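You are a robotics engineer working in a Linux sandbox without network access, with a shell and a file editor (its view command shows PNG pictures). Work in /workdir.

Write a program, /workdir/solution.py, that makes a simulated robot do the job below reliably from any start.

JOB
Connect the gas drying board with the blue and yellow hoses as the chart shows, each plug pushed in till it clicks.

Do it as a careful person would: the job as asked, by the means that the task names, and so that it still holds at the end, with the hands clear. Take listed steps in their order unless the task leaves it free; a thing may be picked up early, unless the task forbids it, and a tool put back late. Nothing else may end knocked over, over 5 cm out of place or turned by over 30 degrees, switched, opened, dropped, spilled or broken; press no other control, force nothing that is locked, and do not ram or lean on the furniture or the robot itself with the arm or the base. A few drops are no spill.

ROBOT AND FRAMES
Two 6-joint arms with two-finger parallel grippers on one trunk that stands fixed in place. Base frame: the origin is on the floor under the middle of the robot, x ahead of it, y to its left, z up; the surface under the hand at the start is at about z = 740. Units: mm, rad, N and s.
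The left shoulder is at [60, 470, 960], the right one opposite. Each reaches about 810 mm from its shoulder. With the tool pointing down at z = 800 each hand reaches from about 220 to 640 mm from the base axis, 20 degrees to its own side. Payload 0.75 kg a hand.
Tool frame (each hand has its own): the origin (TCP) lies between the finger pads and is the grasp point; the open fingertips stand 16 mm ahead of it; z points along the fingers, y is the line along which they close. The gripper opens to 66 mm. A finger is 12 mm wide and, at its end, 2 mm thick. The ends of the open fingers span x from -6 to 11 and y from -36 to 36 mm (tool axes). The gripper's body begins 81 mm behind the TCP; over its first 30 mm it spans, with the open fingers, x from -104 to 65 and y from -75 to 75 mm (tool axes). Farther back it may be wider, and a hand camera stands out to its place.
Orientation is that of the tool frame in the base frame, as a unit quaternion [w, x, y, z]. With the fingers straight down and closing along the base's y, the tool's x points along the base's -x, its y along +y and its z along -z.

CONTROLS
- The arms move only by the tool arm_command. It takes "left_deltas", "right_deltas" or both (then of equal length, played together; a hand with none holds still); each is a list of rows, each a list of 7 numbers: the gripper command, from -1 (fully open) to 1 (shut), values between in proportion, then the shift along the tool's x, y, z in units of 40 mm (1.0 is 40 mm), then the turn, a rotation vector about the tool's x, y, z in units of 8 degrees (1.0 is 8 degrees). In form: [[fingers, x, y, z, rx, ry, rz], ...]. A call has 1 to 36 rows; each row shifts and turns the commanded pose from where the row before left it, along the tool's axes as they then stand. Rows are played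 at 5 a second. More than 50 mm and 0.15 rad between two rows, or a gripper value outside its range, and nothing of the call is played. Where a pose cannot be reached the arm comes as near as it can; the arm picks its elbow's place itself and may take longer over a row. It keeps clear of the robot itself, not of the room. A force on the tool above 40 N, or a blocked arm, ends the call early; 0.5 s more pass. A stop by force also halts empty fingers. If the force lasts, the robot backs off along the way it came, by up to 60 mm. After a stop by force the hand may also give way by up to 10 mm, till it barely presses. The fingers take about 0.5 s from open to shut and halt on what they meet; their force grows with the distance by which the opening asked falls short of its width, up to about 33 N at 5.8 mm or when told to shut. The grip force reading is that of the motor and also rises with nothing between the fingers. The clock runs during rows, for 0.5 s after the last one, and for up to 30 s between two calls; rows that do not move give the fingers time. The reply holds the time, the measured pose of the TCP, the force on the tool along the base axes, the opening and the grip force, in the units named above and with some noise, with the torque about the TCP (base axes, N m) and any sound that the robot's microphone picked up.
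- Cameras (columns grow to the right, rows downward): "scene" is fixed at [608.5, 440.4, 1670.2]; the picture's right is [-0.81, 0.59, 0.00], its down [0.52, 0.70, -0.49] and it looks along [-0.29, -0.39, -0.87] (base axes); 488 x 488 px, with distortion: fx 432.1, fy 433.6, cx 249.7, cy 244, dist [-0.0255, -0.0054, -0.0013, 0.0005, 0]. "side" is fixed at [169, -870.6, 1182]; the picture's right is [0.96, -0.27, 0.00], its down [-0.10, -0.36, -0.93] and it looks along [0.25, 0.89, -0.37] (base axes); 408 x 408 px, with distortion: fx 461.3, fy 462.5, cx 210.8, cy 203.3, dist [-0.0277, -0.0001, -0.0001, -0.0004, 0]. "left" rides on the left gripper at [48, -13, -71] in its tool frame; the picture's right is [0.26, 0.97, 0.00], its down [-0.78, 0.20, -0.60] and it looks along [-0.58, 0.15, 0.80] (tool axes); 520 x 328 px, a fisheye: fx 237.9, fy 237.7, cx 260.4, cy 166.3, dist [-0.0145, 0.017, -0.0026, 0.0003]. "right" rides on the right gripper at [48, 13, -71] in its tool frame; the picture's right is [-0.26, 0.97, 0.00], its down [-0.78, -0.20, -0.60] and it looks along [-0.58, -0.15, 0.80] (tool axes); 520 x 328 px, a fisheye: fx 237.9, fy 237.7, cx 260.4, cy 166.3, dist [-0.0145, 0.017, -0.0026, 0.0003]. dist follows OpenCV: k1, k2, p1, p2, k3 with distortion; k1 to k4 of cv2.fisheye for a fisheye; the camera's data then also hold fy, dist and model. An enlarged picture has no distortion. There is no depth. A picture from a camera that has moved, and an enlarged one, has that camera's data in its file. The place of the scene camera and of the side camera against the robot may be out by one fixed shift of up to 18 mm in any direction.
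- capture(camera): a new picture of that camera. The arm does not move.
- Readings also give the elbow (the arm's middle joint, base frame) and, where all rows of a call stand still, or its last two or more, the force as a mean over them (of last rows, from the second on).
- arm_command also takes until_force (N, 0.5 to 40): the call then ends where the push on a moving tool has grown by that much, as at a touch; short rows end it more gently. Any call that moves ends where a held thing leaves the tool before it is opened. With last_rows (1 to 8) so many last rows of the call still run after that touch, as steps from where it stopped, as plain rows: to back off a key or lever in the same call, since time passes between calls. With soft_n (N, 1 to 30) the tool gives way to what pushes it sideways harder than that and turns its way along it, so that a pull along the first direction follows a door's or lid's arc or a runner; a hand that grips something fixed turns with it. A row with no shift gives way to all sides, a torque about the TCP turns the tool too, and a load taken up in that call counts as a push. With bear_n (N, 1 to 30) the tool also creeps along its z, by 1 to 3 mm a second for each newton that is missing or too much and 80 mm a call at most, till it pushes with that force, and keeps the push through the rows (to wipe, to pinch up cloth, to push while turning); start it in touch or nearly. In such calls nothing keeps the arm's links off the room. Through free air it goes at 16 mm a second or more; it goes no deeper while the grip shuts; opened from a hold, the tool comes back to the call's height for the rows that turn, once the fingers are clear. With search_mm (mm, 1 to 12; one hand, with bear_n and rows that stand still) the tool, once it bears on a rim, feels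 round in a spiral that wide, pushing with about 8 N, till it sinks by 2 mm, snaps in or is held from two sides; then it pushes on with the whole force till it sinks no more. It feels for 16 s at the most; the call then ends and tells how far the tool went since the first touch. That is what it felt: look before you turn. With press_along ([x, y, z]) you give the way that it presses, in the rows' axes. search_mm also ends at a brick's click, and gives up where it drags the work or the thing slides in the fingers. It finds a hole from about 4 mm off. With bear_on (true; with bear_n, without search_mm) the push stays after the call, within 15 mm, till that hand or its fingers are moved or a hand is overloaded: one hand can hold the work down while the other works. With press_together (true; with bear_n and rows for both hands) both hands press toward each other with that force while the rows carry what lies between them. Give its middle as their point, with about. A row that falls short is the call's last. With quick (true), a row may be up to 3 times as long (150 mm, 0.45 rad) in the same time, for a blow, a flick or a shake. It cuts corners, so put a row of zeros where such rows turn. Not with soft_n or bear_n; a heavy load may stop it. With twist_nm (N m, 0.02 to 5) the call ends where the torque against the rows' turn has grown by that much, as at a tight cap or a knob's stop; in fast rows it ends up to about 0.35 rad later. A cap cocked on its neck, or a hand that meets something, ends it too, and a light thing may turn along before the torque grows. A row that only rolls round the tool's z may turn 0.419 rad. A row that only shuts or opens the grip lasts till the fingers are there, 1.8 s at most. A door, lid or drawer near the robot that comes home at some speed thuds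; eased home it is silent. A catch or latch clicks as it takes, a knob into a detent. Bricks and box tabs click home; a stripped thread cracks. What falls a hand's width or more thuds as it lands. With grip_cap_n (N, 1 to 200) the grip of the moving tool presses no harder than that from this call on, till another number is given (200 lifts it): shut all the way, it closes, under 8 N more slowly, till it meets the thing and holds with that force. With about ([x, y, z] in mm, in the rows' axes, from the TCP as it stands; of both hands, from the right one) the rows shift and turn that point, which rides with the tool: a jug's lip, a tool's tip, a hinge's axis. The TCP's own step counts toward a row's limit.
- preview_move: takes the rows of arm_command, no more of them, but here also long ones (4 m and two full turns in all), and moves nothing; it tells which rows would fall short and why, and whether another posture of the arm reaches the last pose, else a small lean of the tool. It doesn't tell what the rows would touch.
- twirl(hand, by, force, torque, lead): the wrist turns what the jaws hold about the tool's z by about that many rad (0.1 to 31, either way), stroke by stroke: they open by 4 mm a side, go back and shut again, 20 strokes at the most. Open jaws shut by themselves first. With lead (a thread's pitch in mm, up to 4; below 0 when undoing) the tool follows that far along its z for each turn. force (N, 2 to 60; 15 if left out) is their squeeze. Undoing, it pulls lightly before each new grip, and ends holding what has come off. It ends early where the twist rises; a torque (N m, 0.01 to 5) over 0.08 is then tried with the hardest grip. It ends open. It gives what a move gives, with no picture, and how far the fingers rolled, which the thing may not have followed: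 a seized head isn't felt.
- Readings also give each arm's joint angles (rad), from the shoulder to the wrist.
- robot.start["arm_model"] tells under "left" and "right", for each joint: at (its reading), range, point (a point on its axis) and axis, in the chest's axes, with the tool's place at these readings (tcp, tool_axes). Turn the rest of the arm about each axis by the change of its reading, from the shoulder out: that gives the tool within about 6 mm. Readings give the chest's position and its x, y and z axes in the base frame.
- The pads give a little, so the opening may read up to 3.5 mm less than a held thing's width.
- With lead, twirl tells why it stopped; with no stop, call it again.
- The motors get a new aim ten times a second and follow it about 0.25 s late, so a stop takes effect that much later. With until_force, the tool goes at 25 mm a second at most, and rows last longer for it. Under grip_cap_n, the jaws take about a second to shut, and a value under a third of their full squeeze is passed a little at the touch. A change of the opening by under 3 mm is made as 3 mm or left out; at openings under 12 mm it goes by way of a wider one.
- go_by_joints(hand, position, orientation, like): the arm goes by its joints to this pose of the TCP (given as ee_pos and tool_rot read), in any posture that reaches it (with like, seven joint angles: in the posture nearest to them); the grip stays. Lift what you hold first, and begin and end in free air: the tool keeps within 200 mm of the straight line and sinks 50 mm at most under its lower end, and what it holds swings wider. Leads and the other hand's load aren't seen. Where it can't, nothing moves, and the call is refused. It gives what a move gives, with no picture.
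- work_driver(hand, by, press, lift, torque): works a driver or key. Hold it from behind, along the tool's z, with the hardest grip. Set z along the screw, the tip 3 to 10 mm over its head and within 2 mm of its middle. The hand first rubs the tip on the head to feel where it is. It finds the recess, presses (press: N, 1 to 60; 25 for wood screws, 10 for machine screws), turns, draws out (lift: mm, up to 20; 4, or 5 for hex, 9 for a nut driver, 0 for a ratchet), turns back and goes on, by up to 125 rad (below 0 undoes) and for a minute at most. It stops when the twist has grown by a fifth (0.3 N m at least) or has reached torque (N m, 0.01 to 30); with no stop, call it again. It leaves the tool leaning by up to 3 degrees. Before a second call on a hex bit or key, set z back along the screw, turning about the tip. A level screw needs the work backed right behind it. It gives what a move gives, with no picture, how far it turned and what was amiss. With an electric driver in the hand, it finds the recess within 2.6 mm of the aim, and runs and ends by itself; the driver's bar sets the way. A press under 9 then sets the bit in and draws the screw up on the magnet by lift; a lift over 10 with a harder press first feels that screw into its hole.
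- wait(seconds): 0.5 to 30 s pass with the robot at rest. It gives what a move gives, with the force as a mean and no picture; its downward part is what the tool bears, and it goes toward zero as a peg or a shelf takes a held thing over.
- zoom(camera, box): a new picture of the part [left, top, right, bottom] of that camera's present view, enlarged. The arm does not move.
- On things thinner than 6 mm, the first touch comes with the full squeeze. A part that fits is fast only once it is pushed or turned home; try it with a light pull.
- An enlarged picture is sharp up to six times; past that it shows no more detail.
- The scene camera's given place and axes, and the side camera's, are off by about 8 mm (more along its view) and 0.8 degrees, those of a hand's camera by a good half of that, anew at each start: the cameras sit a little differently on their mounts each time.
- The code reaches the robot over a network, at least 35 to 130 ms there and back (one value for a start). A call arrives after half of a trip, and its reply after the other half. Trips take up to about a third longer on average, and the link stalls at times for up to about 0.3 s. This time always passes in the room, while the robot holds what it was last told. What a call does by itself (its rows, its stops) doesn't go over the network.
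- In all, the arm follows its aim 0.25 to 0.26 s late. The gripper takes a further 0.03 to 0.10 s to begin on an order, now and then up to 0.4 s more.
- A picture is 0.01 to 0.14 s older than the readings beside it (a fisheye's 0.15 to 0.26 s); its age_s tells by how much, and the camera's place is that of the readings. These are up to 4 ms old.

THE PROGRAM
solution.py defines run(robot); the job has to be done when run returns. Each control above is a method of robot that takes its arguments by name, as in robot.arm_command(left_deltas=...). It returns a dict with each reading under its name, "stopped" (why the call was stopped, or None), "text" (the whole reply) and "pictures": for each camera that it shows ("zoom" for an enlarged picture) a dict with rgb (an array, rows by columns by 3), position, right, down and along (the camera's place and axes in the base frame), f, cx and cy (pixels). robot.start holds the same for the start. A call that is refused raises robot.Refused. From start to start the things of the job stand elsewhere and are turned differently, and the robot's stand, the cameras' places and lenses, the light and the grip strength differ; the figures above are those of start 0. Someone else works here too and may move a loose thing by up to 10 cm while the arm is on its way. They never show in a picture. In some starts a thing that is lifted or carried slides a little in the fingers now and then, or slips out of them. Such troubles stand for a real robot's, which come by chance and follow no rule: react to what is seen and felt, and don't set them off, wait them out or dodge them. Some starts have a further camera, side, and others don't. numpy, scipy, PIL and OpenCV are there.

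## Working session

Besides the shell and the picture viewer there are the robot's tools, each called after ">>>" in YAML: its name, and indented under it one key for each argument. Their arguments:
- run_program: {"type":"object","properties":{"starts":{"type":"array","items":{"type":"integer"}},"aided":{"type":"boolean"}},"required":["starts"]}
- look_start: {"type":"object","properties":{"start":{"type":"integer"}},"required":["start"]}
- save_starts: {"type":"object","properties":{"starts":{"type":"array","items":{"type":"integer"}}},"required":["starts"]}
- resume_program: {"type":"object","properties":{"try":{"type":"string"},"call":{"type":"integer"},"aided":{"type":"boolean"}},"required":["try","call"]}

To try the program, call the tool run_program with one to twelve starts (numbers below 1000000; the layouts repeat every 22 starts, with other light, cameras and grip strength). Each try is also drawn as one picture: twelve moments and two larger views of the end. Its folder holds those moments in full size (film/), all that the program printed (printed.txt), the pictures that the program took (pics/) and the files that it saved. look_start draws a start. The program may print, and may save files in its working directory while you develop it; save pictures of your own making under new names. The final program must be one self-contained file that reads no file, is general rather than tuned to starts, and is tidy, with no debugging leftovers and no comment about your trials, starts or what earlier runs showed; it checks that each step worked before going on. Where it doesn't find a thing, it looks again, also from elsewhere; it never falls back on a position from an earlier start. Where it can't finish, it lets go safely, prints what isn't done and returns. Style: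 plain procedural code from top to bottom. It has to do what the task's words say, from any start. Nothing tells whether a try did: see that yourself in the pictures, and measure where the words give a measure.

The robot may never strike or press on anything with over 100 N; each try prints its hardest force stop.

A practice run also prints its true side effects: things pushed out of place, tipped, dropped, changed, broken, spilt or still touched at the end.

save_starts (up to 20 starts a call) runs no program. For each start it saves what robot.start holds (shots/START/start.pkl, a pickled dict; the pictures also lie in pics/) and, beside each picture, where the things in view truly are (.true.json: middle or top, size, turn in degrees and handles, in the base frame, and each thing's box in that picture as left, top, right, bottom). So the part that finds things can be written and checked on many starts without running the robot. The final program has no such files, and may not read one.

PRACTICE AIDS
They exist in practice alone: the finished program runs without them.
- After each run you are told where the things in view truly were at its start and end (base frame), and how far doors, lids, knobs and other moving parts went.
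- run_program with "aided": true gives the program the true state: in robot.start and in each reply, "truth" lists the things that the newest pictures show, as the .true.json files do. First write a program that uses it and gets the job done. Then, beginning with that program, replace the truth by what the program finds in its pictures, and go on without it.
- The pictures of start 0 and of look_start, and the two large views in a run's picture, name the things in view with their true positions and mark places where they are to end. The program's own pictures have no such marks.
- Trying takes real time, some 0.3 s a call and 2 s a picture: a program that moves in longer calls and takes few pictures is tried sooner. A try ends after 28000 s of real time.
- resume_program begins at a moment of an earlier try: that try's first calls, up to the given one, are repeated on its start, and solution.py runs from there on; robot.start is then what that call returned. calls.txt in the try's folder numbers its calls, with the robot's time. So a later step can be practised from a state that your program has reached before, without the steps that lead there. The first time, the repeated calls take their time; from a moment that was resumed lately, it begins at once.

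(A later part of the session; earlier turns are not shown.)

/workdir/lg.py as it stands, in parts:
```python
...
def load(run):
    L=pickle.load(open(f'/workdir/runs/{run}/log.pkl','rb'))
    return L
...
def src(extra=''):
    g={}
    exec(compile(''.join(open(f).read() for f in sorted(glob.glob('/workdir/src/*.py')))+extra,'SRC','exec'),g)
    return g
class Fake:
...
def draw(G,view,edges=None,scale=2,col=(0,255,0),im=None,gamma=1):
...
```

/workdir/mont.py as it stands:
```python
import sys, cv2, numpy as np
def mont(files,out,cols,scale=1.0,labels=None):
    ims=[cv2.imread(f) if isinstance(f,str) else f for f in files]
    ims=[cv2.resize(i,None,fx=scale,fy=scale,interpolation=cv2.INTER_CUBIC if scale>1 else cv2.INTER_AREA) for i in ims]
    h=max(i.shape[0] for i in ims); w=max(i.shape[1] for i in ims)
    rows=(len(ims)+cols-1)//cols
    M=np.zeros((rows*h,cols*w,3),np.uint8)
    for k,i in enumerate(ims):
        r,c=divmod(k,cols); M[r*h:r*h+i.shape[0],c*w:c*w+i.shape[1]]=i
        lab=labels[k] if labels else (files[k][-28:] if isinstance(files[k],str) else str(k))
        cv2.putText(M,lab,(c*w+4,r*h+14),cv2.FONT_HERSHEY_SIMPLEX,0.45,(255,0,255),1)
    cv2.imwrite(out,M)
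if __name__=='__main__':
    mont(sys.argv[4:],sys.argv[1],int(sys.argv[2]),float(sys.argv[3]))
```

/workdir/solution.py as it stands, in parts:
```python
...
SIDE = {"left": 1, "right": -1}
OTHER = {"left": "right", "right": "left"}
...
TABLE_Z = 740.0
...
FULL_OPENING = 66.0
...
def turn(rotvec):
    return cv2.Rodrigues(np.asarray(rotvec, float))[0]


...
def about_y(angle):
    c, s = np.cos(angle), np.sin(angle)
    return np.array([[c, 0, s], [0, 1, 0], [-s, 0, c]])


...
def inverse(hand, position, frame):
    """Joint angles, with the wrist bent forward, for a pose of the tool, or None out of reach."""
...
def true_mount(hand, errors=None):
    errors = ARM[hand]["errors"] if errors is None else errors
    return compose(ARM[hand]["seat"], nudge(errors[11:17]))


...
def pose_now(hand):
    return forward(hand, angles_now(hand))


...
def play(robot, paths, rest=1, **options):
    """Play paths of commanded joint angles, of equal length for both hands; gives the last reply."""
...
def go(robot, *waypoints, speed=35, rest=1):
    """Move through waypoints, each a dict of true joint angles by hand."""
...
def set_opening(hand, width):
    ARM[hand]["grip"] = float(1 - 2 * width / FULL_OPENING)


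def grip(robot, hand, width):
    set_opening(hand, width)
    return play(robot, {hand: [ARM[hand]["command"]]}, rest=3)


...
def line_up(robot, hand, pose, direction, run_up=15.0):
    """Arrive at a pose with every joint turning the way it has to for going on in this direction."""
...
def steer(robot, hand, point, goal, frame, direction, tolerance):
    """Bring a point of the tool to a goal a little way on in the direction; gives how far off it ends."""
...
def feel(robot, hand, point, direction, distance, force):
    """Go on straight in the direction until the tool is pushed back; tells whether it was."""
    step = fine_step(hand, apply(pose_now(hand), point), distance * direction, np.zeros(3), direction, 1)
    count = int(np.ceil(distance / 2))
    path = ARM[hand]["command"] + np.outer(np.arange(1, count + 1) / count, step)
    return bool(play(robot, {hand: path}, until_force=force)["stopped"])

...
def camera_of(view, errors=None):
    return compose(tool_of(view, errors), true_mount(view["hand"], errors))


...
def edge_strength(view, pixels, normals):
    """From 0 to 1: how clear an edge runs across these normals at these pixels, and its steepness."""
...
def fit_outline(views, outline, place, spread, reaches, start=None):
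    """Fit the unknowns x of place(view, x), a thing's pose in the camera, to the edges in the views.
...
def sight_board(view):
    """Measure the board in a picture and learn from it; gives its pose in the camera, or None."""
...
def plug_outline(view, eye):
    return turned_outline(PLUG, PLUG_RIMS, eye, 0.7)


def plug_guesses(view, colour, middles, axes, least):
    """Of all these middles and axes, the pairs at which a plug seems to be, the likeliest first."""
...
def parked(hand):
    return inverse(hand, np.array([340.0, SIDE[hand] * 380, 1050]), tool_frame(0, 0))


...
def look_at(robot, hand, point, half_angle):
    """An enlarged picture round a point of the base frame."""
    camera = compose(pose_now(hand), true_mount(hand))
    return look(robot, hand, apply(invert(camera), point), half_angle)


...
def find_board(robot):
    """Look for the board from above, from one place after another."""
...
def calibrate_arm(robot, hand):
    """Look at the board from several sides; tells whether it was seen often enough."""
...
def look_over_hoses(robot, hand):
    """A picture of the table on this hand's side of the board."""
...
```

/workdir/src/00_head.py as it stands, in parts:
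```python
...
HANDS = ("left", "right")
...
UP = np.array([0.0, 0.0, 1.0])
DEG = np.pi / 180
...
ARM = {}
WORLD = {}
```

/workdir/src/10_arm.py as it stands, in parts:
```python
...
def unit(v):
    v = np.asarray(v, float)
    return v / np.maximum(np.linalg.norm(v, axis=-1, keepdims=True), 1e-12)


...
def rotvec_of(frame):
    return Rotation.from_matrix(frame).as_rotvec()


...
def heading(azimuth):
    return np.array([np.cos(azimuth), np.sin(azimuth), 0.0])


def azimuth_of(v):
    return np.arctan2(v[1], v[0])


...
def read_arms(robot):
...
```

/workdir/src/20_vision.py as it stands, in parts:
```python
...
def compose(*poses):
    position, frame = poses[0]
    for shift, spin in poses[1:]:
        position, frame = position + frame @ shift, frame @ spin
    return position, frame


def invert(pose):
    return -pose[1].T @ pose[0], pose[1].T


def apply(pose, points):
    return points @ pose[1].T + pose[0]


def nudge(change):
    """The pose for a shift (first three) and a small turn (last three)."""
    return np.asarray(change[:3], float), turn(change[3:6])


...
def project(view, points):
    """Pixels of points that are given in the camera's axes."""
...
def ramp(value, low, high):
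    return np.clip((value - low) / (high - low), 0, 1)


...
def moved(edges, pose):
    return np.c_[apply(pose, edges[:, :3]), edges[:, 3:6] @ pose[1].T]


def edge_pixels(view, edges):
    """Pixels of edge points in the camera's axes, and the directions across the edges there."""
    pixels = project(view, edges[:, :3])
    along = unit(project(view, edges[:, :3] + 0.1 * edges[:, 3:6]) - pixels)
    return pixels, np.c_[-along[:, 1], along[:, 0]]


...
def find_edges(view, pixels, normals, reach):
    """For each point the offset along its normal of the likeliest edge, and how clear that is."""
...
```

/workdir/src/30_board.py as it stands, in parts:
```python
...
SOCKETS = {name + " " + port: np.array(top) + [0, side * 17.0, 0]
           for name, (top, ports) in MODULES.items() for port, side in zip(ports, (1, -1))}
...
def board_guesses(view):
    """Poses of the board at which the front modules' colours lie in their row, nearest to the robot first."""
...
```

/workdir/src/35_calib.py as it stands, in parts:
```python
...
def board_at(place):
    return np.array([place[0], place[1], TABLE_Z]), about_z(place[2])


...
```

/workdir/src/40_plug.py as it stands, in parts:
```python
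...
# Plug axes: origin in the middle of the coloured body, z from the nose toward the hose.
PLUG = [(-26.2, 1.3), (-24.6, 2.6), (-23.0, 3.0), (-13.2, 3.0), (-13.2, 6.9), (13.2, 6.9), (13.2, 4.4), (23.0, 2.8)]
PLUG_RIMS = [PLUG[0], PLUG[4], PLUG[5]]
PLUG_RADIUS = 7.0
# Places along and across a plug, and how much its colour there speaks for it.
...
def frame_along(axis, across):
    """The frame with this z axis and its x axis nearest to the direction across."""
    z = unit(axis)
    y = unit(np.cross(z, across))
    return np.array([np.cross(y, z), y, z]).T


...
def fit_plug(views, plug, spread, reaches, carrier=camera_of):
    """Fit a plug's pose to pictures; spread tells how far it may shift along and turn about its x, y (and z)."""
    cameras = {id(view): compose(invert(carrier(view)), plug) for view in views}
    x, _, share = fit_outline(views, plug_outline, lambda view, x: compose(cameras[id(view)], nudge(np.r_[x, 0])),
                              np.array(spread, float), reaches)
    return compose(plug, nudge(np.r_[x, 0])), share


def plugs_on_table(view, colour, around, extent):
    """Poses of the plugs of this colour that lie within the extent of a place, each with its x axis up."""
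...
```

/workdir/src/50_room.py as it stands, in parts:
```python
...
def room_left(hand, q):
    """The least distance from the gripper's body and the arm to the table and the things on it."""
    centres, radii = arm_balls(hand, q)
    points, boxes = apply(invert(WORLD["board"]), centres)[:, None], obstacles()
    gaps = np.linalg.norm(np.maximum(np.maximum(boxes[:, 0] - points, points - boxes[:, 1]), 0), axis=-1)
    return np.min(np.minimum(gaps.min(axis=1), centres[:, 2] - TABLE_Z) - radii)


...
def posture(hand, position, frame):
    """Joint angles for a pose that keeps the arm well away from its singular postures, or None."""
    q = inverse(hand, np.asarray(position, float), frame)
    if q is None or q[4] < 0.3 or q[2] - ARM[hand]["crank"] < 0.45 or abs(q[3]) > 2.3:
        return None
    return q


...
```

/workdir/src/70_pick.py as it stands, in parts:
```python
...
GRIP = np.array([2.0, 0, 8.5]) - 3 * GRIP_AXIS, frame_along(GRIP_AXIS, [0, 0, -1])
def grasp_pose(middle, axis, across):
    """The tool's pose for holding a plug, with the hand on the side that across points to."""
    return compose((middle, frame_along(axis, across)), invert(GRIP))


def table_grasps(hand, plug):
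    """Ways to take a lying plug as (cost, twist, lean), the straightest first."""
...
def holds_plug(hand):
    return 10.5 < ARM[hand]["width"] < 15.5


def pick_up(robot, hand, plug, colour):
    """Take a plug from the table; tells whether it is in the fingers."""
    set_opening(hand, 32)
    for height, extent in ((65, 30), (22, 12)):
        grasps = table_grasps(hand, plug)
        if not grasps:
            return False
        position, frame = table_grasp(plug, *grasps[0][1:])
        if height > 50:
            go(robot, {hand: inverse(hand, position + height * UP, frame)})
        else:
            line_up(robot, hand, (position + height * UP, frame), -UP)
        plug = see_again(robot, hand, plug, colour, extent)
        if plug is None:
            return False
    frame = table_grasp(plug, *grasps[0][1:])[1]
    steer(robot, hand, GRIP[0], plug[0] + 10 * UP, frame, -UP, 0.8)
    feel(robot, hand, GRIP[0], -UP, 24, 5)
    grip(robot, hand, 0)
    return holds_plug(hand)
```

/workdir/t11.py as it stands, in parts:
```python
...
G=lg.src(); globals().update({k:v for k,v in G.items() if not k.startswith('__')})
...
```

View /workdir/v/a.png

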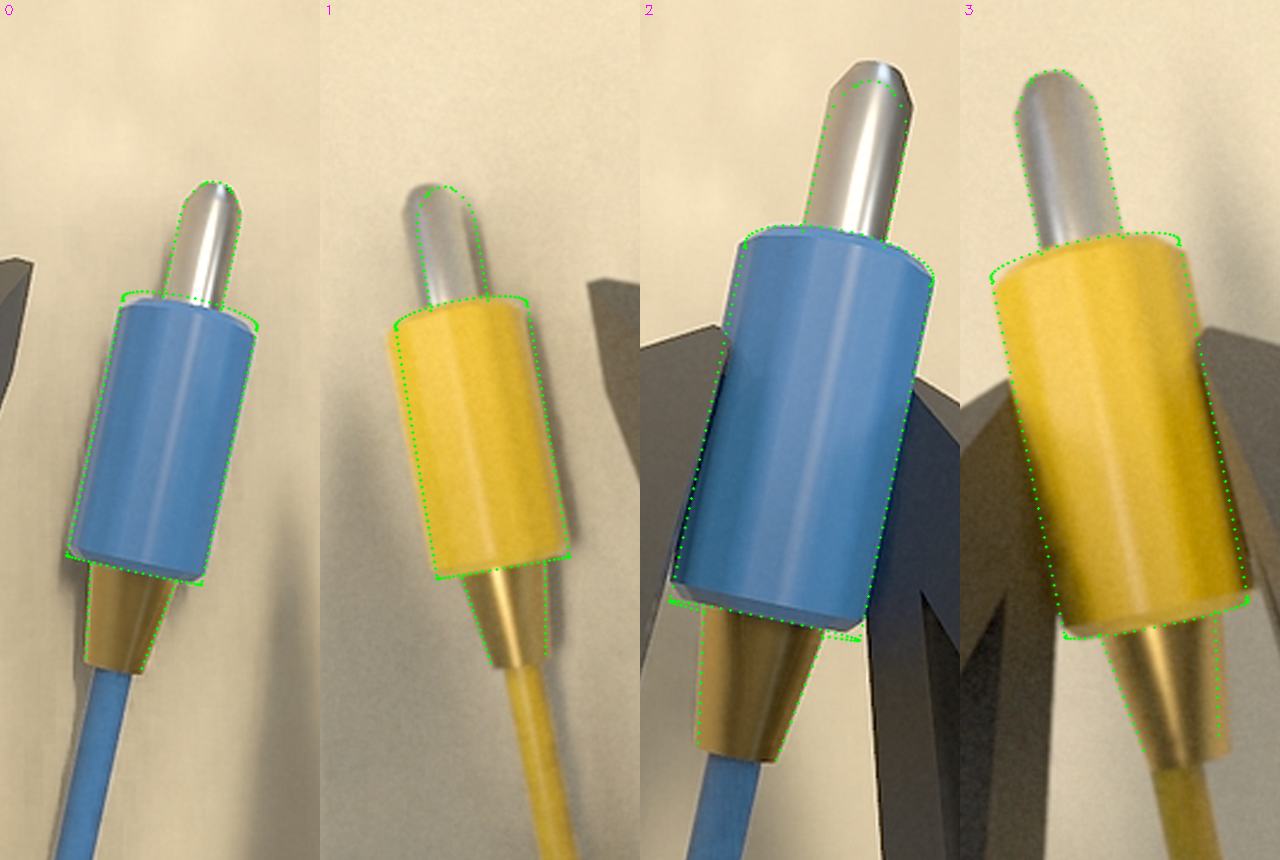

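```bash
cd /workdir && cat > t12.py <<'EOF'
exec(open('t11.py').read().split('ims=[]')[0])
def prof(d):
    L,rt,c,rn,H,R,ch,r1,E,r2=d
    return [(-L,rt),(-L+c,rn),(-H,rn),(-H,R-ch),(-H+ch,R),(H-ch,R),(H,R-ch),(H,r1),(E,r2),(E,2.0),(E+3,2.0)]
def setp(d):
    P=prof(d); G['PLUG']=P; G['PLUG_RIMS']=[P[0],P[3],P[6],P[8]]
d=np.array([27,1.5,2.5,3,13,6.9,1,4.5,23,3.]); setp(d)
items=[]
for D in data:
  for i,c in ((2,'blue'),(3,'blue'),(4,'blue'),(12,'yellow')):
    v=D[i]; g=apply(v['tool'],GRIP[0])
    if v['width']>20:
        p=min((q[0] for q in plugs_on_table(v,c,g,(20,20))),key=lambda p:np.linalg.norm(p[0]-g)); p=(np.r_[p[0][:2],747],p[1]); sp=np.array([0.4,3,3,0.1,0.01])
    else:
        p,sh=fit_plug([v],compose(v['tool'],GRIP),(3,2,4,0.1,0.15),(24,12,6,4,3)); sp=np.array([3,3,3,0.1,0.06])
    items.append([v,compose(invert(v['cam']),p),np.zeros(5),sp])
def pts(d,eye,keepmask=None):
    P=prof(d); out=[]
    for k in (0,3,6,8):
        a=np.linspace(0,2*np.pi,60,endpoint=False); c,s=np.cos(a),np.sin(a); out.append(np.c_[P[k][1]*c,P[k][1]*s,P[k][0]+0*c,-s,c,0*c])
    for (z0,r0),(z1,r1) in zip(P,P[1:]):
        if z1-z0>0.01 and z0<d[8]:
            cosine = np.clip((r0 + (r1 - r0) / (z1 - z0) * (eye[2] - z0)) / np.hypot(eye[0], eye[1]),-1,1)
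            for side in(-1,1):
                o=heading(azimuth_of(eye)+side*np.arccos(cosine)); a=r0*o+z0*UP; b=r1*o+z1*UP; n=3 if z1-z0<1.8 else 6 if z1-z0<5 else 20
                out.append(np.c_[a+np.linspace(.15,.85,n)[:,None]*(b-a),np.tile(unit(b-a),(n,1))])
    e=np.vstack(out)
    probes = e[:, None, :3] + unit(eye - e[:, :3])[:, None] * np.array([1, 2, 4, 7, 11, 16])[:, None]
    h,r=np.array(P).T
    ins=(np.hypot(probes[...,0],probes[...,1])<np.interp(probes[...,2],h,r,0,0)-0.2).any(1)
    return e,~ins
for reach in (6,4,3,2.5,2,2):
    obs=[]
    for v,g,x,sp in items:
        pose=compose(g,nudge(np.r_[x,0])); eye=invert(pose)[0]; e,m=pts(d,eye)
        px,n=edge_pixels(v,moved(e,pose)); off,cl=find_edges(v,px,n,reach); obs.append((eye,px+off[:,None]*n,n,cl*m))
    def res(z):
        dd=z[:10]; r=[]
        for k,((v,g,x,sp),(eye,t,n,w)) in enumerate(zip(items,obs)):
            xx=z[10+5*k:15+5*k]; e,_=pts(dd,eye); r.append(((project(v,apply(compose(g,nudge(np.r_[xx,0])),e[:,:3]))-t)*n).sum(1)*w); r.append(xx/sp)
        return np.concatenate(r)
    z=least_squares(res,np.r_[d,np.concatenate([i[2] for i in items])],loss='cauchy',f_scale=0.7,max_nfev=8).x
    d=z[:10]
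    for k,i in enumerate(items): i[2]=z[10+5*k:15+5*k]
    print(d)
ims=[]
for v,g,x,sp in items:
    pc=compose(g,nudge(np.r_[x,0])); p=compose(v['cam'],pc); ih=compose(invert(GRIP),invert(v['tool']),p)
    print(p[0],ih[0],rotvec_of(ih[1])/DEG)
    e,m=pts(d,invert(pc)[0]); im=lg.draw(G,v,moved(e[m],pc),scale=2.4,gamma=0.7)
    c=(project(v,pc[0])*2.4).astype(int); ims.append(im[max(c[1]-440,0):c[1]+420,c[0]-160:c[0]+160])
mont([ims[k] for k in (1,2,6,7)],'v/a.png',4,1)
EOF
python t12.py
```

```text
Traceback (most recent call last):
  File "/workdir/t12.py", line 42, in <module>
    z=least_squares(res,np.r_[d,np.concatenate([i[2] for i in items])],loss='cauchy',f_scale=0.7,max_nfev=8).x
      ~~~~~~~~~~~~~^^^^^^^^^^^^^^^^^^^^^^^^^^^^^^^^^^^^^^^^^^^^^^^^^^^^^^^^^^^^^^^^^^^^^^^^^^^^^^^^^^^^^^^^^
  File "/workdir/t12.py", line 40, in res
    xx=z[10+5*k:15+5*k]; e,_=pts(dd,eye); r.append(((project(v,apply(compose(g,nudge(np.r_[xx,0])),e[:,:3]))-t)*n).sum(1)*w); r.append(xx/sp)
                                                     ~~~~~~~~~~~~~~~~~~~~~~~~~~~~~~~~~~~~~~~~~~~~~~~~~~~~~~~^~
ValueError: operands could not be broadcast together with shapes (372,2) (384,2) 
```

```bash
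cd /workdir && python - <<'EOF'
s=open('t12.py').read()
s=s.replace("    for (z0,r0),(z1,r1) in zip(P,P[1:]):\n        if z1-z0>0.01 and z0<d[8]:","    for k,n in ((0,5),(1,20),(3,3),(4,30),(5,3),(7,15)):\n        (z0,r0),(z1,r1)=P[k],P[k+1]\n        if 1:").replace("; n=3 if z1-z0<1.8 else 6 if z1-z0<5 else 20","")
open('t12.py','w').write(s)
EOF
python t12.py
```

```text
[26.52  1.24  2.54  2.99 13.04  6.97  1.02  4.38 23.06  2.88]
[26.29  1.43  1.92  3.   13.12  6.99  1.05  4.45 23.25  2.9 ]
[26.3   1.65  1.93  3.   13.15  7.    1.05  4.46 23.29  2.91]
[26.26  1.73  1.99  3.   13.15  7.    1.05  4.46 23.29  2.92]
[26.24  1.75  2.02  3.   13.15  7.01  1.05  4.46 23.29  2.91]
[26.24  1.76  2.03  3.   13.15  7.01  1.06  4.46 23.29  2.92]
[310.98 277.31 746.92] [-69.07  -0.56  13.  ] [2.22 0.96 0.6 ]
[311.   277.3  746.99] [-25.09   0.08   4.62] [-0.22  0.76 -0.11]
[313.12 273.31 783.22] [-2.39 -0.18  0.69] [ 0.68 -0.69  0.  ]
[ 422.4  -308.33  783.23] [-2.98 -0.16  0.44] [-0.47 -0.46  0.  ]
[263.83 247.37 747.03] [-69.7   -9.18  -0.37] [1.27 0.05 1.25]
[264.04 247.19 747.51] [-25.03  -1.9    1.79] [-0.38  0.09  0.24]
[266.03 245.41 782.21] [-2.73  0.1   1.32] [ 0.71 -0.39 -0.  ]
[ 346.93 -276.91  783.43] [-2.76 -0.86  0.86] [ 0.28 -1.85  0.  ]
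```

View /workdir/v/a.png

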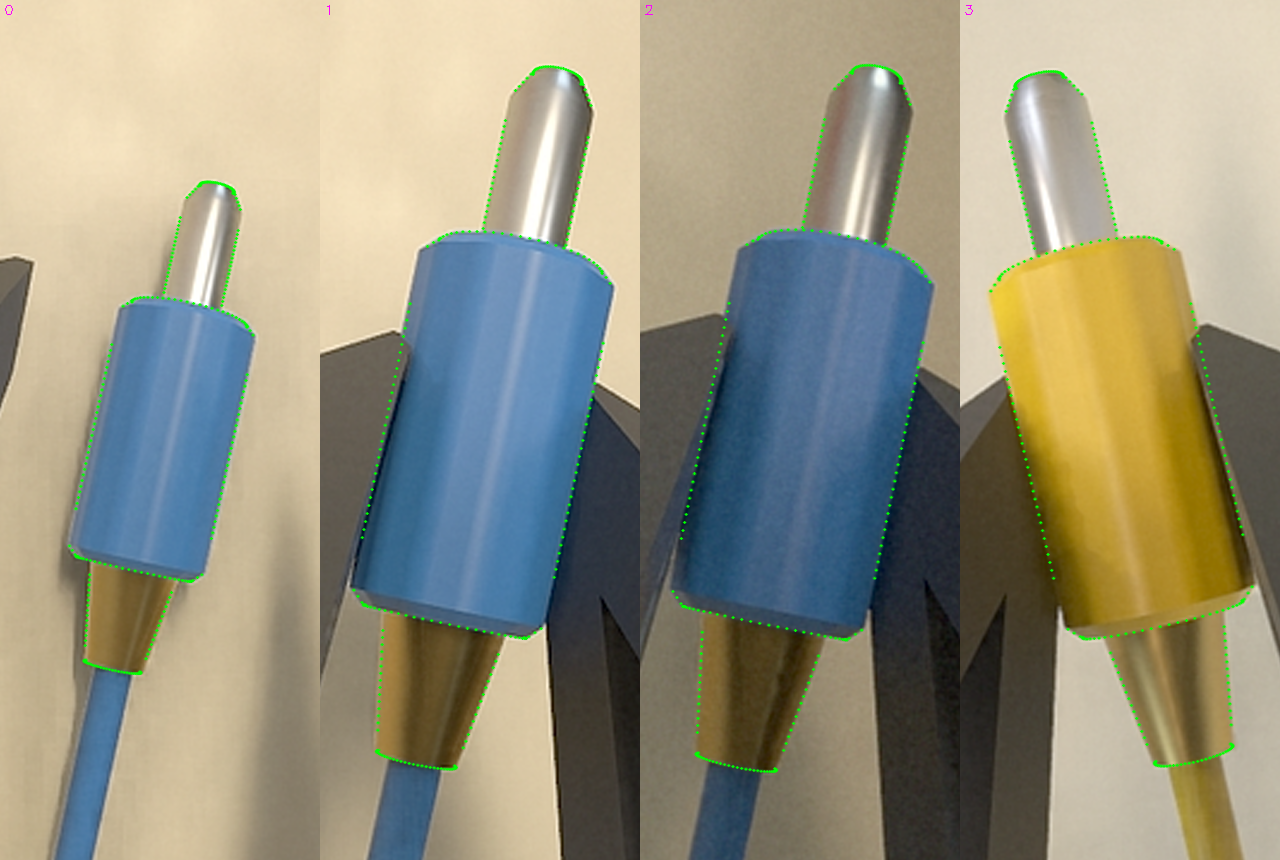

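```bash
cd /workdir && python - <<'EOF'
import json,glob
d=json.load(open('shots/0/pics/000_scene.true.json'))
print(d.keys())
for t in d['things'][:3]: print(t)
print({t['name'] for f in glob.glob('shots/*/pics/*.true.json') for t in json.load(open(f))['things']})
EOF
```

```text
dict_keys(['time_s', 'things'])
{'name': 'blue gas hose', 'centre': [354.0, 364.0, 743.0], 'corners': [[382.0, 418.0, 742.0], [353.0, 425.0, 742.0], [319.0, 297.0, 747.0], [358.0, 288.0, 747.0]], 'top_z': 747.0, 'box': [302, 332, 347, 398]}
{'name': 'blue hose plug', 'centre': [314.0, 275.0, 747.0], 'size': [14.0, 14.0, 49.0], 'yaw': 163.0, 'tilt': 90, 'foot_top_z': [740.0, 754.0], 'box': [308, 313, 321, 332]}
{'name': 'blue hose plug', 'centre': [353.0, 266.0, 747.0], 'size': [14.0, 14.0, 49.0], 'yaw': -8.0, 'tilt': 90, 'foot_top_z': [740.0, 754.0], 'box': [292, 319, 304, 340]}
{'yellow gas hose', 'yellow hose plug', 'blue hose plug', 'blue gas hose'}
```

```bash
cd /workdir && python - <<'EOF'
s=open('src/40_plug.py').read()
old=s[s.index('PLUG = ['):s.index('PLUG_RADIUS')]
s=s.replace(old,'''PLUG = [(-26.05, 1.75), (-24.05, 3.0), (-13.05, 3.0), (-13.05, 5.9), (-12.0, 6.93), (12.0, 6.93), (13.05, 5.9),
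        (13.05, 4.45), (23.05, 2.9)]
PLUG_RIMS = [PLUG[0], PLUG[3], PLUG[6], PLUG[8]]
TIP = np.array([0, 0, -26.0])
''')
open('src/40_plug.py','w').write(s)
EOF
cat > t13.py <<'EOF'
import lg, numpy as np, pickle
np.set_printoptions(precision=2,suppress=True,linewidth=150)
G=lg.src(); globals().update({k:v for k,v in G.items() if not k.startswith('__')})
B={}
for s in range(22):
    st=pickle.load(open(f'shots/{s}/start.pkl','rb')); read_arms(lg.Fake(st)); out=[]
    for h in HANDS:
        g=board_guesses(ARM[h]['lens'])
        if g: out.append(np.r_[g[0][0][:2],azimuth_of(g[0][1][:,0])])
    print(s,out); 
    if out: B[s]=np.mean(out,0)
pickle.dump(B,open('v/boards.pkl','wb'))
EOF
python t13.py
```

```text
0 [array([430.  ,  -9.  ,  -0.05]), array([403.  , -42.  ,  -0.05])]
1 [array([442.  ,   3.  ,  -0.12]), array([451.  ,   9.  ,  -0.16])]
2 [array([436.  ,  33.  ,   0.02]), array([436.  ,  27.  ,  -0.05])]
3 [array([436.  ,   3.  ,  -0.02]), array([442.  , -48.  ,   0.02])]
4 [array([394.  , -18.  ,   0.02]), array([394.  ,   9.  ,   0.05])]
5 [array([463.  ,  45.  ,   0.09]), array([460.  ,  18.  ,   0.05])]
6 [array([421.  ,  66.  ,  -0.05]), array([412.  ,  18.  ,   0.02])]
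7 [array([388.  , 156.  ,  -0.12]), array([391.  , 141.  ,  -0.02])]
8 [array([433.  , 108.  ,  -0.05]), array([376.  , 108.  ,  -0.05])]
9 [array([361.  ,  24.  ,   0.05]), array([346.  ,  -3.  ,   0.02])]
10 [array([373.  ,  -9.  ,   0.09]), array([355.  ,  -3.  ,  -0.05])]
11 [array([463.  ,  -9.  ,   0.09]), array([436.  ,  21.  ,  -0.09])]
12 [array([430.  ,  -3.  ,   0.02]), array([427.  , -51.  ,  -0.02])]
13 [array([403.  , 147.  ,   0.05]), array([403.  , 111.  ,   0.09])]
14 [array([424.  , -21.  ,  -0.12])]
15 [array([478.  , -15.  ,   0.12]), array([469.  , -12.  ,   0.12])]
16 [array([388.  ,  18.  ,   0.05]), array([373.  , -24.  ,   0.09])]
17 [array([427.  , 111.  ,  -0.37]), array([442.  ,  48.  ,  -0.26])]
18 [array([349.  ,   6.  ,   0.12]), array([367.  , -27.  ,   0.12])]
19 [array([463.  , 108.  ,   0.23]), array([463.  ,  78.  ,   0.19])]
20 [array([397.  ,  48.  ,   0.23]), array([415.  ,  21.  ,   0.12])]
21 [array([451.  , 153.  ,   0.12]), array([421.  , 132.  ,   0.09])]
```

```bash
cd /workdir
cat > src/80_insert.py <<'EOF'
# ---------------------------------------------------------------- plugging in


def socket_place(socket):
    return apply(WORLD["board"], SOCKETS[socket])


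def upright(held, tip, azimuth):
    """The tool's pose that has a held plug upright with its tip at this place."""
    return compose((tip - TIP, frame_along(UP, -heading(azimuth))), invert(held))


def socket_approaches(hand, socket, held=GRIP):
    """Azimuths from which this hand can fill a socket as (cost, azimuth), the easiest first."""
    ways = []
    for slant in np.arange(-60, 61, 5) * DEG:
        azimuth = WORLD["place"][2] + slant
        low, high = [posture(hand, *upright(held, socket_place(socket) + z * UP, azimuth)) for z in (-14, 60)]
        if low is not None and high is not None and room_left(hand, low) > 0:
            bend, wrist = low[2] - ARM[hand]["crank"], min(low[4], high[4])
            cost = slant ** 2 + 2 * ramp(-bend, -1.0, -0.45) + ramp(-wrist, -0.6, -0.3) + ramp(-room_left(hand, low), -8, 0)
            ways.append((cost, azimuth))
    return sorted(ways)
EOF
cat > t14.py <<'EOF'
import lg, numpy as np, pickle
np.set_printoptions(precision=2,suppress=True,linewidth=200)
G=lg.src(); globals().update({k:v for k,v in G.items() if not k.startswith('__')})
B=pickle.load(open('v/boards.pkl','rb'))
print(' '*20,'  '.join(f'{n[:3]+n[-3:]:>8}' for n in SOCKETS))
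for s in (0,7,9,12,15,17,19,21):
    st=pickle.load(open(f'shots/{s}/start.pkl','rb')); read_arms(lg.Fake(st))
    WORLD.update(place=B[s],board=board_at(B[s]))
    for h in HANDS:
        row=[]
        for n in SOCKETS:
            WORLD['plugged']=[m for m in SOCKETS if m!=n]
            w=socket_approaches(h,n); row.append(f'{w[0][0]:4.1f}/{(w[0][1]-B[s][2])/DEG:3.0f}' if w else '       -')
        print(f'{s:2} {h[0]} {B[s][0]:4.0f}{B[s][1]:5.0f}{B[s][2]:6.2f}','  '.join(row))
print(ARM['left'])
EOF
python t14.py | cut -c1-200 | head -24
```

```text
                       AIRR A    AIRR B    MET IN    METOUT    FIL IN    FILOUT    OUTVEN    OUTELL    SIL IN    SILOUT    CAR IN    CAROUT    SIE IN    SIEOUT
 0 l  416  -26 -0.05  0.0/  0   0.0/  0   0.0/  0   0.0/  0   0.0/-10   0.4/-15   1.5/-25         -   0.0/  0   0.0/  0   0.0/-10   0.5/-15   1.8/-25         -
 0 r  416  -26 -0.05  2.1/ 25   0.5/ 25   0.0/ 10   0.0/  0   0.0/  0   0.0/  0   0.0/  0   0.0/  0   2.2/ 25   0.7/ 25   0.0/  5   0.0/  0   0.0/  0   0.0/  0
 7 l  390  148 -0.07  0.0/  5   0.0/  0   0.0/  0   0.0/  0   0.0/  0   0.0/  0   0.0/  0   0.0/  0   0.0/ 10   0.0/  5   0.0/  0   0.0/  0   0.0/  0   0.0/  0
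 7 r  390  148 -0.07        -         -         -         -   1.6/ 25   0.2/ 20   0.0/  5   0.0/  0         -         -         -   2.3/ 35   0.8/ 15   0.1/ 15
 9 l  354   10  0.03  0.0/  0   0.0/  0   0.0/  0   0.0/  0   0.0/  0   0.0/ -5   0.3/-25   1.8/-25   0.0/  0   0.0/  0   0.0/  0   0.0/  0   0.2/-25   1.6/-20
 9 r  354   10  0.03  2.1/ 30   0.5/ 25   0.0/ 10   0.0/  0   0.0/  0   0.0/  0   0.0/  0   0.0/  0   2.0/ 25   0.5/ 25   0.0/  5   0.0/  0   0.0/  0   0.0/  0
12 l  428  -27  0.00  0.0/  0   0.0/  0   0.0/  0   0.0/  0   0.1/-15   0.8/-20   2.2/-30         -   0.0/  0   0.0/  0   0.1/-15   0.8/-15   2.8/-35         -
12 r  428  -27  0.00  1.9/ 25   0.4/ 25   0.0/  5   0.0/  0   0.0/  0   0.0/  0   0.0/  0   0.0/  0   2.2/ 25   0.8/ 20   0.0/  5   0.0/  0   0.0/  0   0.0/  0
15 l  474  -14  0.12  0.0/  0   0.0/  0   0.0/  0   0.0/ -5   0.3/-20   1.6/-25         -         -   0.0/  0   0.0/  0   0.3/-20   1.5/-20         -         -
15 r  474  -14  0.12  2.4/ 25   0.9/ 20   0.0/ 10   0.0/  0   0.0/  0   0.0/  0   0.0/  0   0.0/ -5         -   2.0/ 25   0.6/ 10   0.1/  5   0.0/ -5   0.0/ -5
17 l  434   80 -0.31  0.3/ 15   0.1/ 15   0.0/ 10   0.0/  5   0.0/  5   0.0/  0   0.0/  0   0.0/  0   0.4/ 15   0.1/ 15   0.0/ 10   0.0/ 10   0.0/  0   0.2/ -5
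17 r  434   80 -0.31        -         -         -         -   1.1/ 25   0.1/ 20   0.0/  0   0.0/  0         -         -         -   0.8/ 30   0.2/ 15   0.0/  5
19 l  463   93  0.21  0.0/  0   0.0/  0   0.0/  0   0.0/  0   0.0/  0   0.0/ -5   0.3/-20   1.6/-25   0.0/  0   0.0/  0   0.0/  0   0.0/  0   0.3/-20   1.6/-20
19 r  463   93  0.21        -         -   3.2/ 30   1.2/ 15   0.2/ 10   0.0/  0   0.0/  0   0.0/ -5         -         -         -   3.3/ 35   1.1/  5   0.6/  5
21 l  436  142  0.10  0.0/  0   0.0/  0   0.0/  0   0.0/  0   0.0/  0   0.0/  0   0.0/  0   0.0/ -5   0.0/  0   0.0/  0   0.0/  0   0.0/  0   0.0/  0   0.0/-10
21 r  436  142  0.10        -         -         -         -   1.3/ 20   0.3/ 15   0.0/  0   0.0/  0         -         -         -         -   1.4/ 15   0.7/ 15
{'shoulder': array([ 60., 470., 960.]), 'sense': np.float64(-1.0), 'upper': np.float64(305.8148949936873), 'crank': np.float64(0.19591713440482858), 'fore': np.float64(299.9631644052316), 'tool': np.f
       [-1.82,  1.22],
       [ 0.03,  3.11],
       [-3.05,  3.05],
       [-1.83,  2.2 ],
       [-3.05,  3.05]]), 'errors': array([0., 0., 0., 0., 0., 0., 0., 0., 0., 0., 0., 0., 0., 0., 0., 0., 0.]), 'command': array([ 0.16, -0.14,  1.79, -0.  ,  1.51,  0.16]), 'grip': -1.0, 'mount': (ar
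       [ 0.97,  0.21,  0.15],
```

```bash
cd /workdir && cat >> src/70_pick.py <<'EOF'
def held_outline(view, eye):
    """A plug's outline without the flanks that the fingers touch."""
    edges = plug_outline(view, eye)
    return edges[(np.hypot(edges[:, 0], edges[:, 1]) < 6.5) | (np.abs(edges[:, 2] - 1) > 10)]


def fit_held(view):
    """Find how the plug sits in the fingers; tells whether it was seen there."""
    hand = view["hand"]
    last = compose(invert(true_mount(hand)), ARM[hand]["held"])
    shifts = np.array([(x, y, z) for x in range(-6, 7, 2) for y in (-0.5, 0, 0.5) for z in np.arange(-12, 12.1, 0.4)])
    best = (0, last)
    for lean in np.arange(-30, 31, 6) * DEG:
        pose = last[0], last[1] @ about_y(lean)
        edges = moved(held_outline(view, invert(pose)[0]), pose)
        pixels = project(view, edges[:, None, :3] + shifts @ last[1].T)
        scores = edge_strength(view, pixels, edge_pixels(view, edges)[1][:, None])[0].mean(axis=0)
        scores *= 1 - 0.3 * abs(lean) - 0.01 * np.linalg.norm(shifts, axis=1)
        if scores.max() > best[0]:
            best = scores.max(), (pose[0] + last[1] @ shifts[scores.argmax()], pose[1])
    x, _, share = fit_outline([view], held_outline, lambda _, x: compose(best[1], nudge(np.r_[x, 0])),
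                              np.array([2, 0.6, 2, 0.015, 0.07]), (5, 4, 3, 2.5, 2))
    if share > 0.35:
        ARM[hand]["held"] = compose(true_mount(hand), best[1], nudge(np.r_[x, 0]))
    note("held", hand, share, best[0], *in_grip(hand))
    return share > 0.35


def in_grip(hand):
    """The held plug's shift and turn from where it is best held."""
    shift, spin = compose(invert(GRIP), ARM[hand]["held"])
    return shift, rotvec_of(spin)


def see_held(robot, hand):
    return holds_plug(hand) and fit_held(look_at(robot, hand, apply(pose_now(hand), GRIP[0]), 0.45))


def hanging_plug(view, colour, around, extent):
    """The pose of the plug that hangs within the extent of a place, with its x axis toward the camera, or None."""
    back = heading(azimuth_of(camera_of(view)[0] - around))
    aside, distance = np.cross(UP, back), np.linalg.norm(camera_of(view)[0] - around)
    line = np.arange(-extent, extent + 1, 1.5)
    depths = np.linspace(-extent, extent, 2 * int(np.ceil(extent / distance / 0.1)) + 1)
    middles = around + np.array(list(itertools.product(depths, line, line))) @ np.array([back, aside, UP])
    axes = np.array([turn(lean * DEG * back) @ UP for lean in range(-40, 41, 8)])
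    for middle, axis, score in plug_guesses(view, colour, middles, axes, 0.7)[:3]:
        scale = view["focal"][0] / np.linalg.norm(middle - camera_of(view)[0])
        plug, share = fit_plug([view], (middle, frame_along(axis, back)), (0.1 * distance, 3, 3, 0.15, 0.15),
                               np.geomspace(max(2.5 * scale, 2.5), 2, 5))
        note("hanging", score, share, plug[0], plug[1][:, 2])
        if share > 0.4:
            return plug
    return None


def hanging_grasp(plug, azimuth):
    """The tool's pose for taking a hanging plug; the fingers put right what it leans to their sides."""
    lean = np.clip(plug[1][:, 2] @ heading(azimuth), -0.35, 0.35)
    return grasp_pose(plug[0], UP + lean * heading(azimuth), -heading(azimuth))


def easy_azimuth(hand, place, wanted):
    """The azimuth nearest to the wanted one from which the hand comes easily to an upright plug."""
    def cost(azimuth):
        ends = [posture(hand, *upright(GRIP, place + TIP - back * heading(azimuth), azimuth)) for back in (0, 70)]
        return np.inf if any(q is None for q in ends) else abs(azimuth - wanted) + 4 * max(0.65 - min(q[4] for q in ends), 0)

    return min(np.arange(-90, 91, 5) * DEG, key=cost)


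def find_hanging(robot, hand, place, colour, azimuth):
    """Look for a plug that hangs near a place, from a little higher and then from elsewhere."""
    set_opening(hand, FULL_OPENING)
    for back, aside, higher in ((110, 0, 30), (130, 45, 50), (130, -45, 20)):
        tip = place + TIP - back * heading(azimuth) + aside * heading(azimuth + np.pi / 2) + higher * UP
        q = inverse(hand, *upright(GRIP, tip, azimuth))
        if q is not None:
            go(robot, {hand: q})
            plug = hanging_plug(look_at(robot, hand, place, 0.55), colour, place, 75)
            if plug is not None:
                return plug
    return None


def close_in(robot, hand, plug, colour, azimuth):
    """Come up to a hanging plug and measure it from near; gives its pose, or None."""
    set_opening(hand, 36)
    for back, extent in ((50, 22), (20, 12)):
        position, frame = hanging_grasp(plug, azimuth)
        line_up(robot, hand, (position - back * heading(azimuth), frame), heading(azimuth))
        plug = hanging_plug(look_at(robot, hand, plug[0], 0.45), colour, plug[0], extent)
        if plug is None:
            break
    return plug


def catch(robot, hand, place, colour):
    """Take the plug that hangs near this place; tells whether it is in the fingers."""
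    azimuth = easy_azimuth(hand, place, -SIDE[hand] * 30 * DEG)
    plug = find_hanging(robot, hand, place, colour, azimuth)
    plug = plug and close_in(robot, hand, plug, colour, azimuth)
    if plug is None:
        return False
    steer(robot, hand, GRIP[0], plug[0], hanging_grasp(plug, azimuth)[1], heading(azimuth), 1.2)
    grip(robot, hand, 0)
    ARM[hand]["held"] = GRIP
    return see_held(robot, hand)


EOF
python - <<'EOF'
s=open('src/70_pick.py').read()
s=s.replace('''    grip(robot, hand, 0)
    return holds_plug(hand)
''','''    grip(robot, hand, 0)
    ARM[hand]["held"] = compose(GRIP, nudge([-2.5, 0, 0, 0, 0, 0]))
    position, frame = pose_now(hand)
    go(robot, {hand: inverse(hand, position + 35 * UP, frame)}, speed=12)
    return see_held(robot, hand)
''')
open('src/70_pick.py','w').write(s)
EOF
cat >> src/80_insert.py <<'EOF'


def held_tip(hand):
    return apply(ARM[hand]["held"], TIP)


def sight_socket(robot, hand, socket):
    """Look at the held plug and the socket together; gives the socket's place as this arm has it, or None."""
    view = look_at(robot, hand, apply(pose_now(hand), held_tip(hand)), 0.6)
    board = sight_board(view)
    if not holds_plug(hand) or not fit_held(view):
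        return None
    place = socket_place(socket) if board is None else apply(compose(camera_of(view), board), SOCKETS[socket])
    note("socket", socket, board is not None, place - socket_place(socket), "tip", apply(pose_now(hand), held_tip(hand)) - place)
    return place


def press_home(robot, hand, force, **options):
    """Push the held plug down; tells whether it clicked."""
    down = pose_now(hand)[1].T @ -UP
    reply = play(robot, {hand: [ARM[hand]["command"]]}, rest=4, bear_n=force, press_along=down.tolist(), **options)
    note("press", force, reply.get("heard"), reply["stopped"], ARM[hand]["force"])
    return "snap" in str(reply.get("heard"))


def plug_in(robot, hand, socket, azimuth):
    """Bring the held plug down into a socket from above it; tells whether it clicked."""
    line_up(robot, hand, upright(ARM[hand]["held"], socket_place(socket) + 14 * UP, azimuth), -UP)
    for height in (7, 2.5):
        place = sight_socket(robot, hand, socket)
        if place is None:
            return False
        frame = upright(ARM[hand]["held"], place, azimuth)[1]
        note("steer", steer(robot, hand, held_tip(hand), place + height * UP, frame, -UP, 0.4))
    place = sight_socket(robot, hand, socket)
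    touched = feel(robot, hand, held_tip(hand), -UP, 14, 7)
    note("felt", touched, apply(pose_now(hand), held_tip(hand)) - place, ARM[hand]["force"])
    clicked = press_home(robot, hand, 18, search_mm=4)
    sight_socket(robot, hand, socket)
    return clicked


def let_go(robot, hand):
    """Open the fingers and draw them back and up."""
    grip(robot, hand, 27)
    position, frame = pose_now(hand)
    back = position - 45 * frame[:, 2]
    go(robot, {hand: inverse(hand, back, frame)}, {hand: inverse(hand, np.r_[back[:2], TABLE_Z + 230], frame)}, speed=20)


EOF
cat > dbg0.py <<'EOF'
def note(*a):
    print(getattr(WORLD.get('rec'), 'n', ''), *[np.round(x, 2) if isinstance(x, (float, np.ndarray, np.floating)) else x for x in a], file=_NOTES)
import io as _io
_NOTES = _io.StringIO()
np.set_printoptions(suppress=True, linewidth=200)
EOF
cat > dbg.py <<'EOF'

# ---- dev only: log every call
import pickle as _pk, time as _tm, traceback as _tb
_run = run
class _Rec:
    def __init__(s, r): s._r = r; s.start = r.start; s.Refused = r.Refused; s.n = 0; s.log = [('start', {}, s._strip(r.start))]
    def _strip(s, x):
        x = dict(x); x['pictures'] = {c: dict(p, rgb=cv2.imencode('.png', p['rgb'])[1].tobytes()) for c, p in x.get('pictures', {}).items()}
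        return x
    def __getattr__(s, n):
        def f(**k):
            s.n += 1
            try: x = getattr(s._r, n)(**k)
            except s.Refused as e:
                s.log.append((n, k, ('refused', str(e)))); raise
            s.log.append((n, k, s._strip(x))); return x
        return f
def run(robot):
    r = WORLD['rec'] = _Rec(robot)
    try: _run(r)
    finally:
        _pk.dump(r.log, open('log.pkl', 'wb')); open('notes.txt', 'w').write(_NOTES.getvalue())
EOF
cat > e10.py <<'EOF'
def snap(robot,cams=('scene','side')):
    for c in cams:
        if c in robot.start['pictures']: robot.capture(camera=c)
JOB=[("left","blue","SILICA OUT","SIEVE IN"),("right","yellow","CELL","CARBON OUT"),("right","blue","SIEVE OUT","FILTER IN"),("left","blue","SILICA IN","METER OUT"),("left","yellow","AIR B","CARBON IN"),("right","blue","OVEN","FILTER OUT"),("left","blue","AIR A","METER IN")]
def run(robot):
    read_arms(robot)
    WORLD.update(sightings=[], plugged=[])
    find_board(robot)
    for h in HANDS: calibrate_arm(robot,h)
    for h,c,near,far in JOB:
        near,far=[('OUTLET '+n if n in('CELL','OVEN') else n) for n in (near,far)]
        o=OTHER[h]; s=SIDE[h]; note('=====',h,c,near,far)
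        go(robot,{o:parked(o)})
        v=look_over_hoses(robot,h); P=[p[0] for p in plugs_on_table(v,c,WORLD['board'][0]+[60,s*340,0],(280,150))]
        plug=min((p for p in P if table_grasps(h,p)),key=lambda p:table_grasps(h,p)[0][0]+abs(p[0][0]-450)/1000)
        if not pick_up(robot,h,plug,c): print('pick failed'); return
        p,f=pose_now(h); b=WORLD['board'][0]
        hoist=inverse(h,np.array([np.clip(p[0],380,450),p[1],1170]),f)
        D=np.array([np.clip(b[0]-20,340,400),b[1]*0.5+s*20,1200]); az=easy_azimuth(h,D,-s*45*DEG)
        go(robot,{h:inverse(h,p+100*UP,f)},{h:hoist},{h:inverse(h,*upright(ARM[h]['held'],D+TIP,az))},speed=22)
        if not catch(robot,o,D-255*UP+25*heading(az),c): snap(robot); print('catch failed'); return
        a1=socket_approaches(o,far,ARM[o]['held'])[0][1]; S=socket_place(far)
        W=S+[-30,s*140,170]; azw=easy_azimuth(h,W,-s*45*DEG)
        over=np.r_[S[:2],TABLE_Z+185]
        go(robot,{o:inverse(o,*upright(ARM[o]['held'],over,a1)),h:inverse(h,*upright(ARM[h]['held'],over+[-30,s*140,130],azw))},
           {o:inverse(o,*upright(ARM[o]['held'],S+40*UP,a1)),h:inverse(h,*upright(ARM[h]['held'],W+TIP,azw))},speed=22)
        snap(robot)
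        if not plug_in(robot,o,far,a1): snap(robot); print('plug failed'); return
        WORLD['plugged'].append(far); let_go(robot,o); go(robot,{o:parked(o)})
        see_held(robot,h)
        a2=socket_approaches(h,near,ARM[h]['held'])[0][1]; S=socket_place(near)
        go(robot,{h:inverse(h,*upright(ARM[h]['held'],np.r_[S[:2],TABLE_Z+185],a2))},{h:inverse(h,*upright(ARM[h]['held'],S+40*UP,a2))},speed=22)
        if not plug_in(robot,h,near,a2): snap(robot); print('plug failed'); return
        WORLD['plugged'].append(near); let_go(robot,h); go(robot,{h:parked(h)}); snap(robot)
EOF
cat > mk.sh <<'EOF'
#!/bin/sh
cd /workdir && cat src/*.py $1 dbg0.py dbg.py > solution.py && python -m pyflakes solution.py 2>/dev/null | grep -v "imported but" ; python -c "import ast;ast.parse(open('/workdir/solution.py').read())"
EOF
chmod +x mk.sh; ./mk.sh e10.py; python - <<'EOF'
import pickle
L=pickle.load(open('/workdir/runs/016_start0/log.pkl','rb'))
print([ (k,v) for k,v in L[38][2].items() if k!='pictures'])
EOF
```

```text
[('stopped', "stopped in row 7 (left hand): the force on the tool changed by as much as was asked; the commanded pose now lies on the row's line, as far along as the tool got"), ('text', "time: 62.7\nleft_ee_pos: [309.2, 287.3, 749.5]\nleft_tool_rot: [-0.222, -0.609, 0.744, -0.162]\nleft_wrist_force: [-3.3, 0.8, 4.1]\nleft_ft_torque: [0.1, -0.3, 0.2]\nleft_width: 31.7\nleft_gripper_force: 0.1\nleft_joint angles: [0.284, 0.464, 0.0, 2.337, 1.1, 0.635, 0.653]\nleft_elbow: [239.8, 418.0, 1202.0]\nright_ee_pos: [448.8, -368.8, 988.2]\nright_tool_rot: [-0.053, 0.718, 0.692, 0.049]\nright_wrist_force: [-3.0, -0.1, -1.1]\nright_ft_torque: [-0.04, -0.29, 0.0]\nright_width: 66.0\nright_gripper_force: 0.2\nright_joint angles: [0.183, 0.147, 0.0, 1.632, 0.148, 1.342, 1.758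]\nright_elbow: [161.0, -451.1, 1248.0]\nleft joints allow a turn about the tool's z of: [3.665, -2.269]\nchest position: [-0.2, 0.1, 960.1]\nchest axes: [[1.0, 0.0, 0.0001], [0.0, 1.0, 0.0001], [-0.0001, -0.0001, 1.0]]\nstopped in row 7 (left hand): the force on the tool changed by as much as was asked; the commanded pose now lies on the row's line, as far along as the tool got"), ('time', 62.7), ('left_ee_pos', [309.2, 287.3, 749.5]), ('left_tool_rot', [-0.222, -0.609, 0.744, -0.162]), ('left_wrist_force', [-3.3, 0.8, 4.1]), ('left_ft_torque', [0.1, -0.3, 0.2]), ('left_width', 31.7), ('left_gripper_force', 0.1), ('left_joint angles', [0.284, 0.464, 0.0, 2.337, 1.1, 0.635, 0.653]), ('left_elbow', [239.8, 418.0, 1202.0]), ('right_ee_pos', [448.8, -368.8, 988.2]), ('right_tool_rot', [-0.053, 0.718, 0.692, 0.049]), ('right_wrist_force', [-3.0, -0.1, -1.1]), ('right_ft_torque', [-0.04, -0.29, 0.0]), ('right_width', 66.0), ('right_gripper_force', 0.2), ('right_joint angles', [0.183, 0.147, 0.0, 1.632, 0.148, 1.342, 1.758]), ('right_elbow', [161.0, -451.1, 1248.0]), ("left joints allow a turn about the tool's z of", [3.665, -2.269]), ('chest position', [-0.2, 0.1, 960.1]), ('chest axes', [[1.0, 0.0, 0.0001], [0.0, 1.0, 0.0001], [-0.0001, -0.0001, 1.0]]), ('stopped in row 7 (left hand)', "the force on the tool changed by as much as was asked; the commanded pose now lies on the row's line, as far along as the tool got")]
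```

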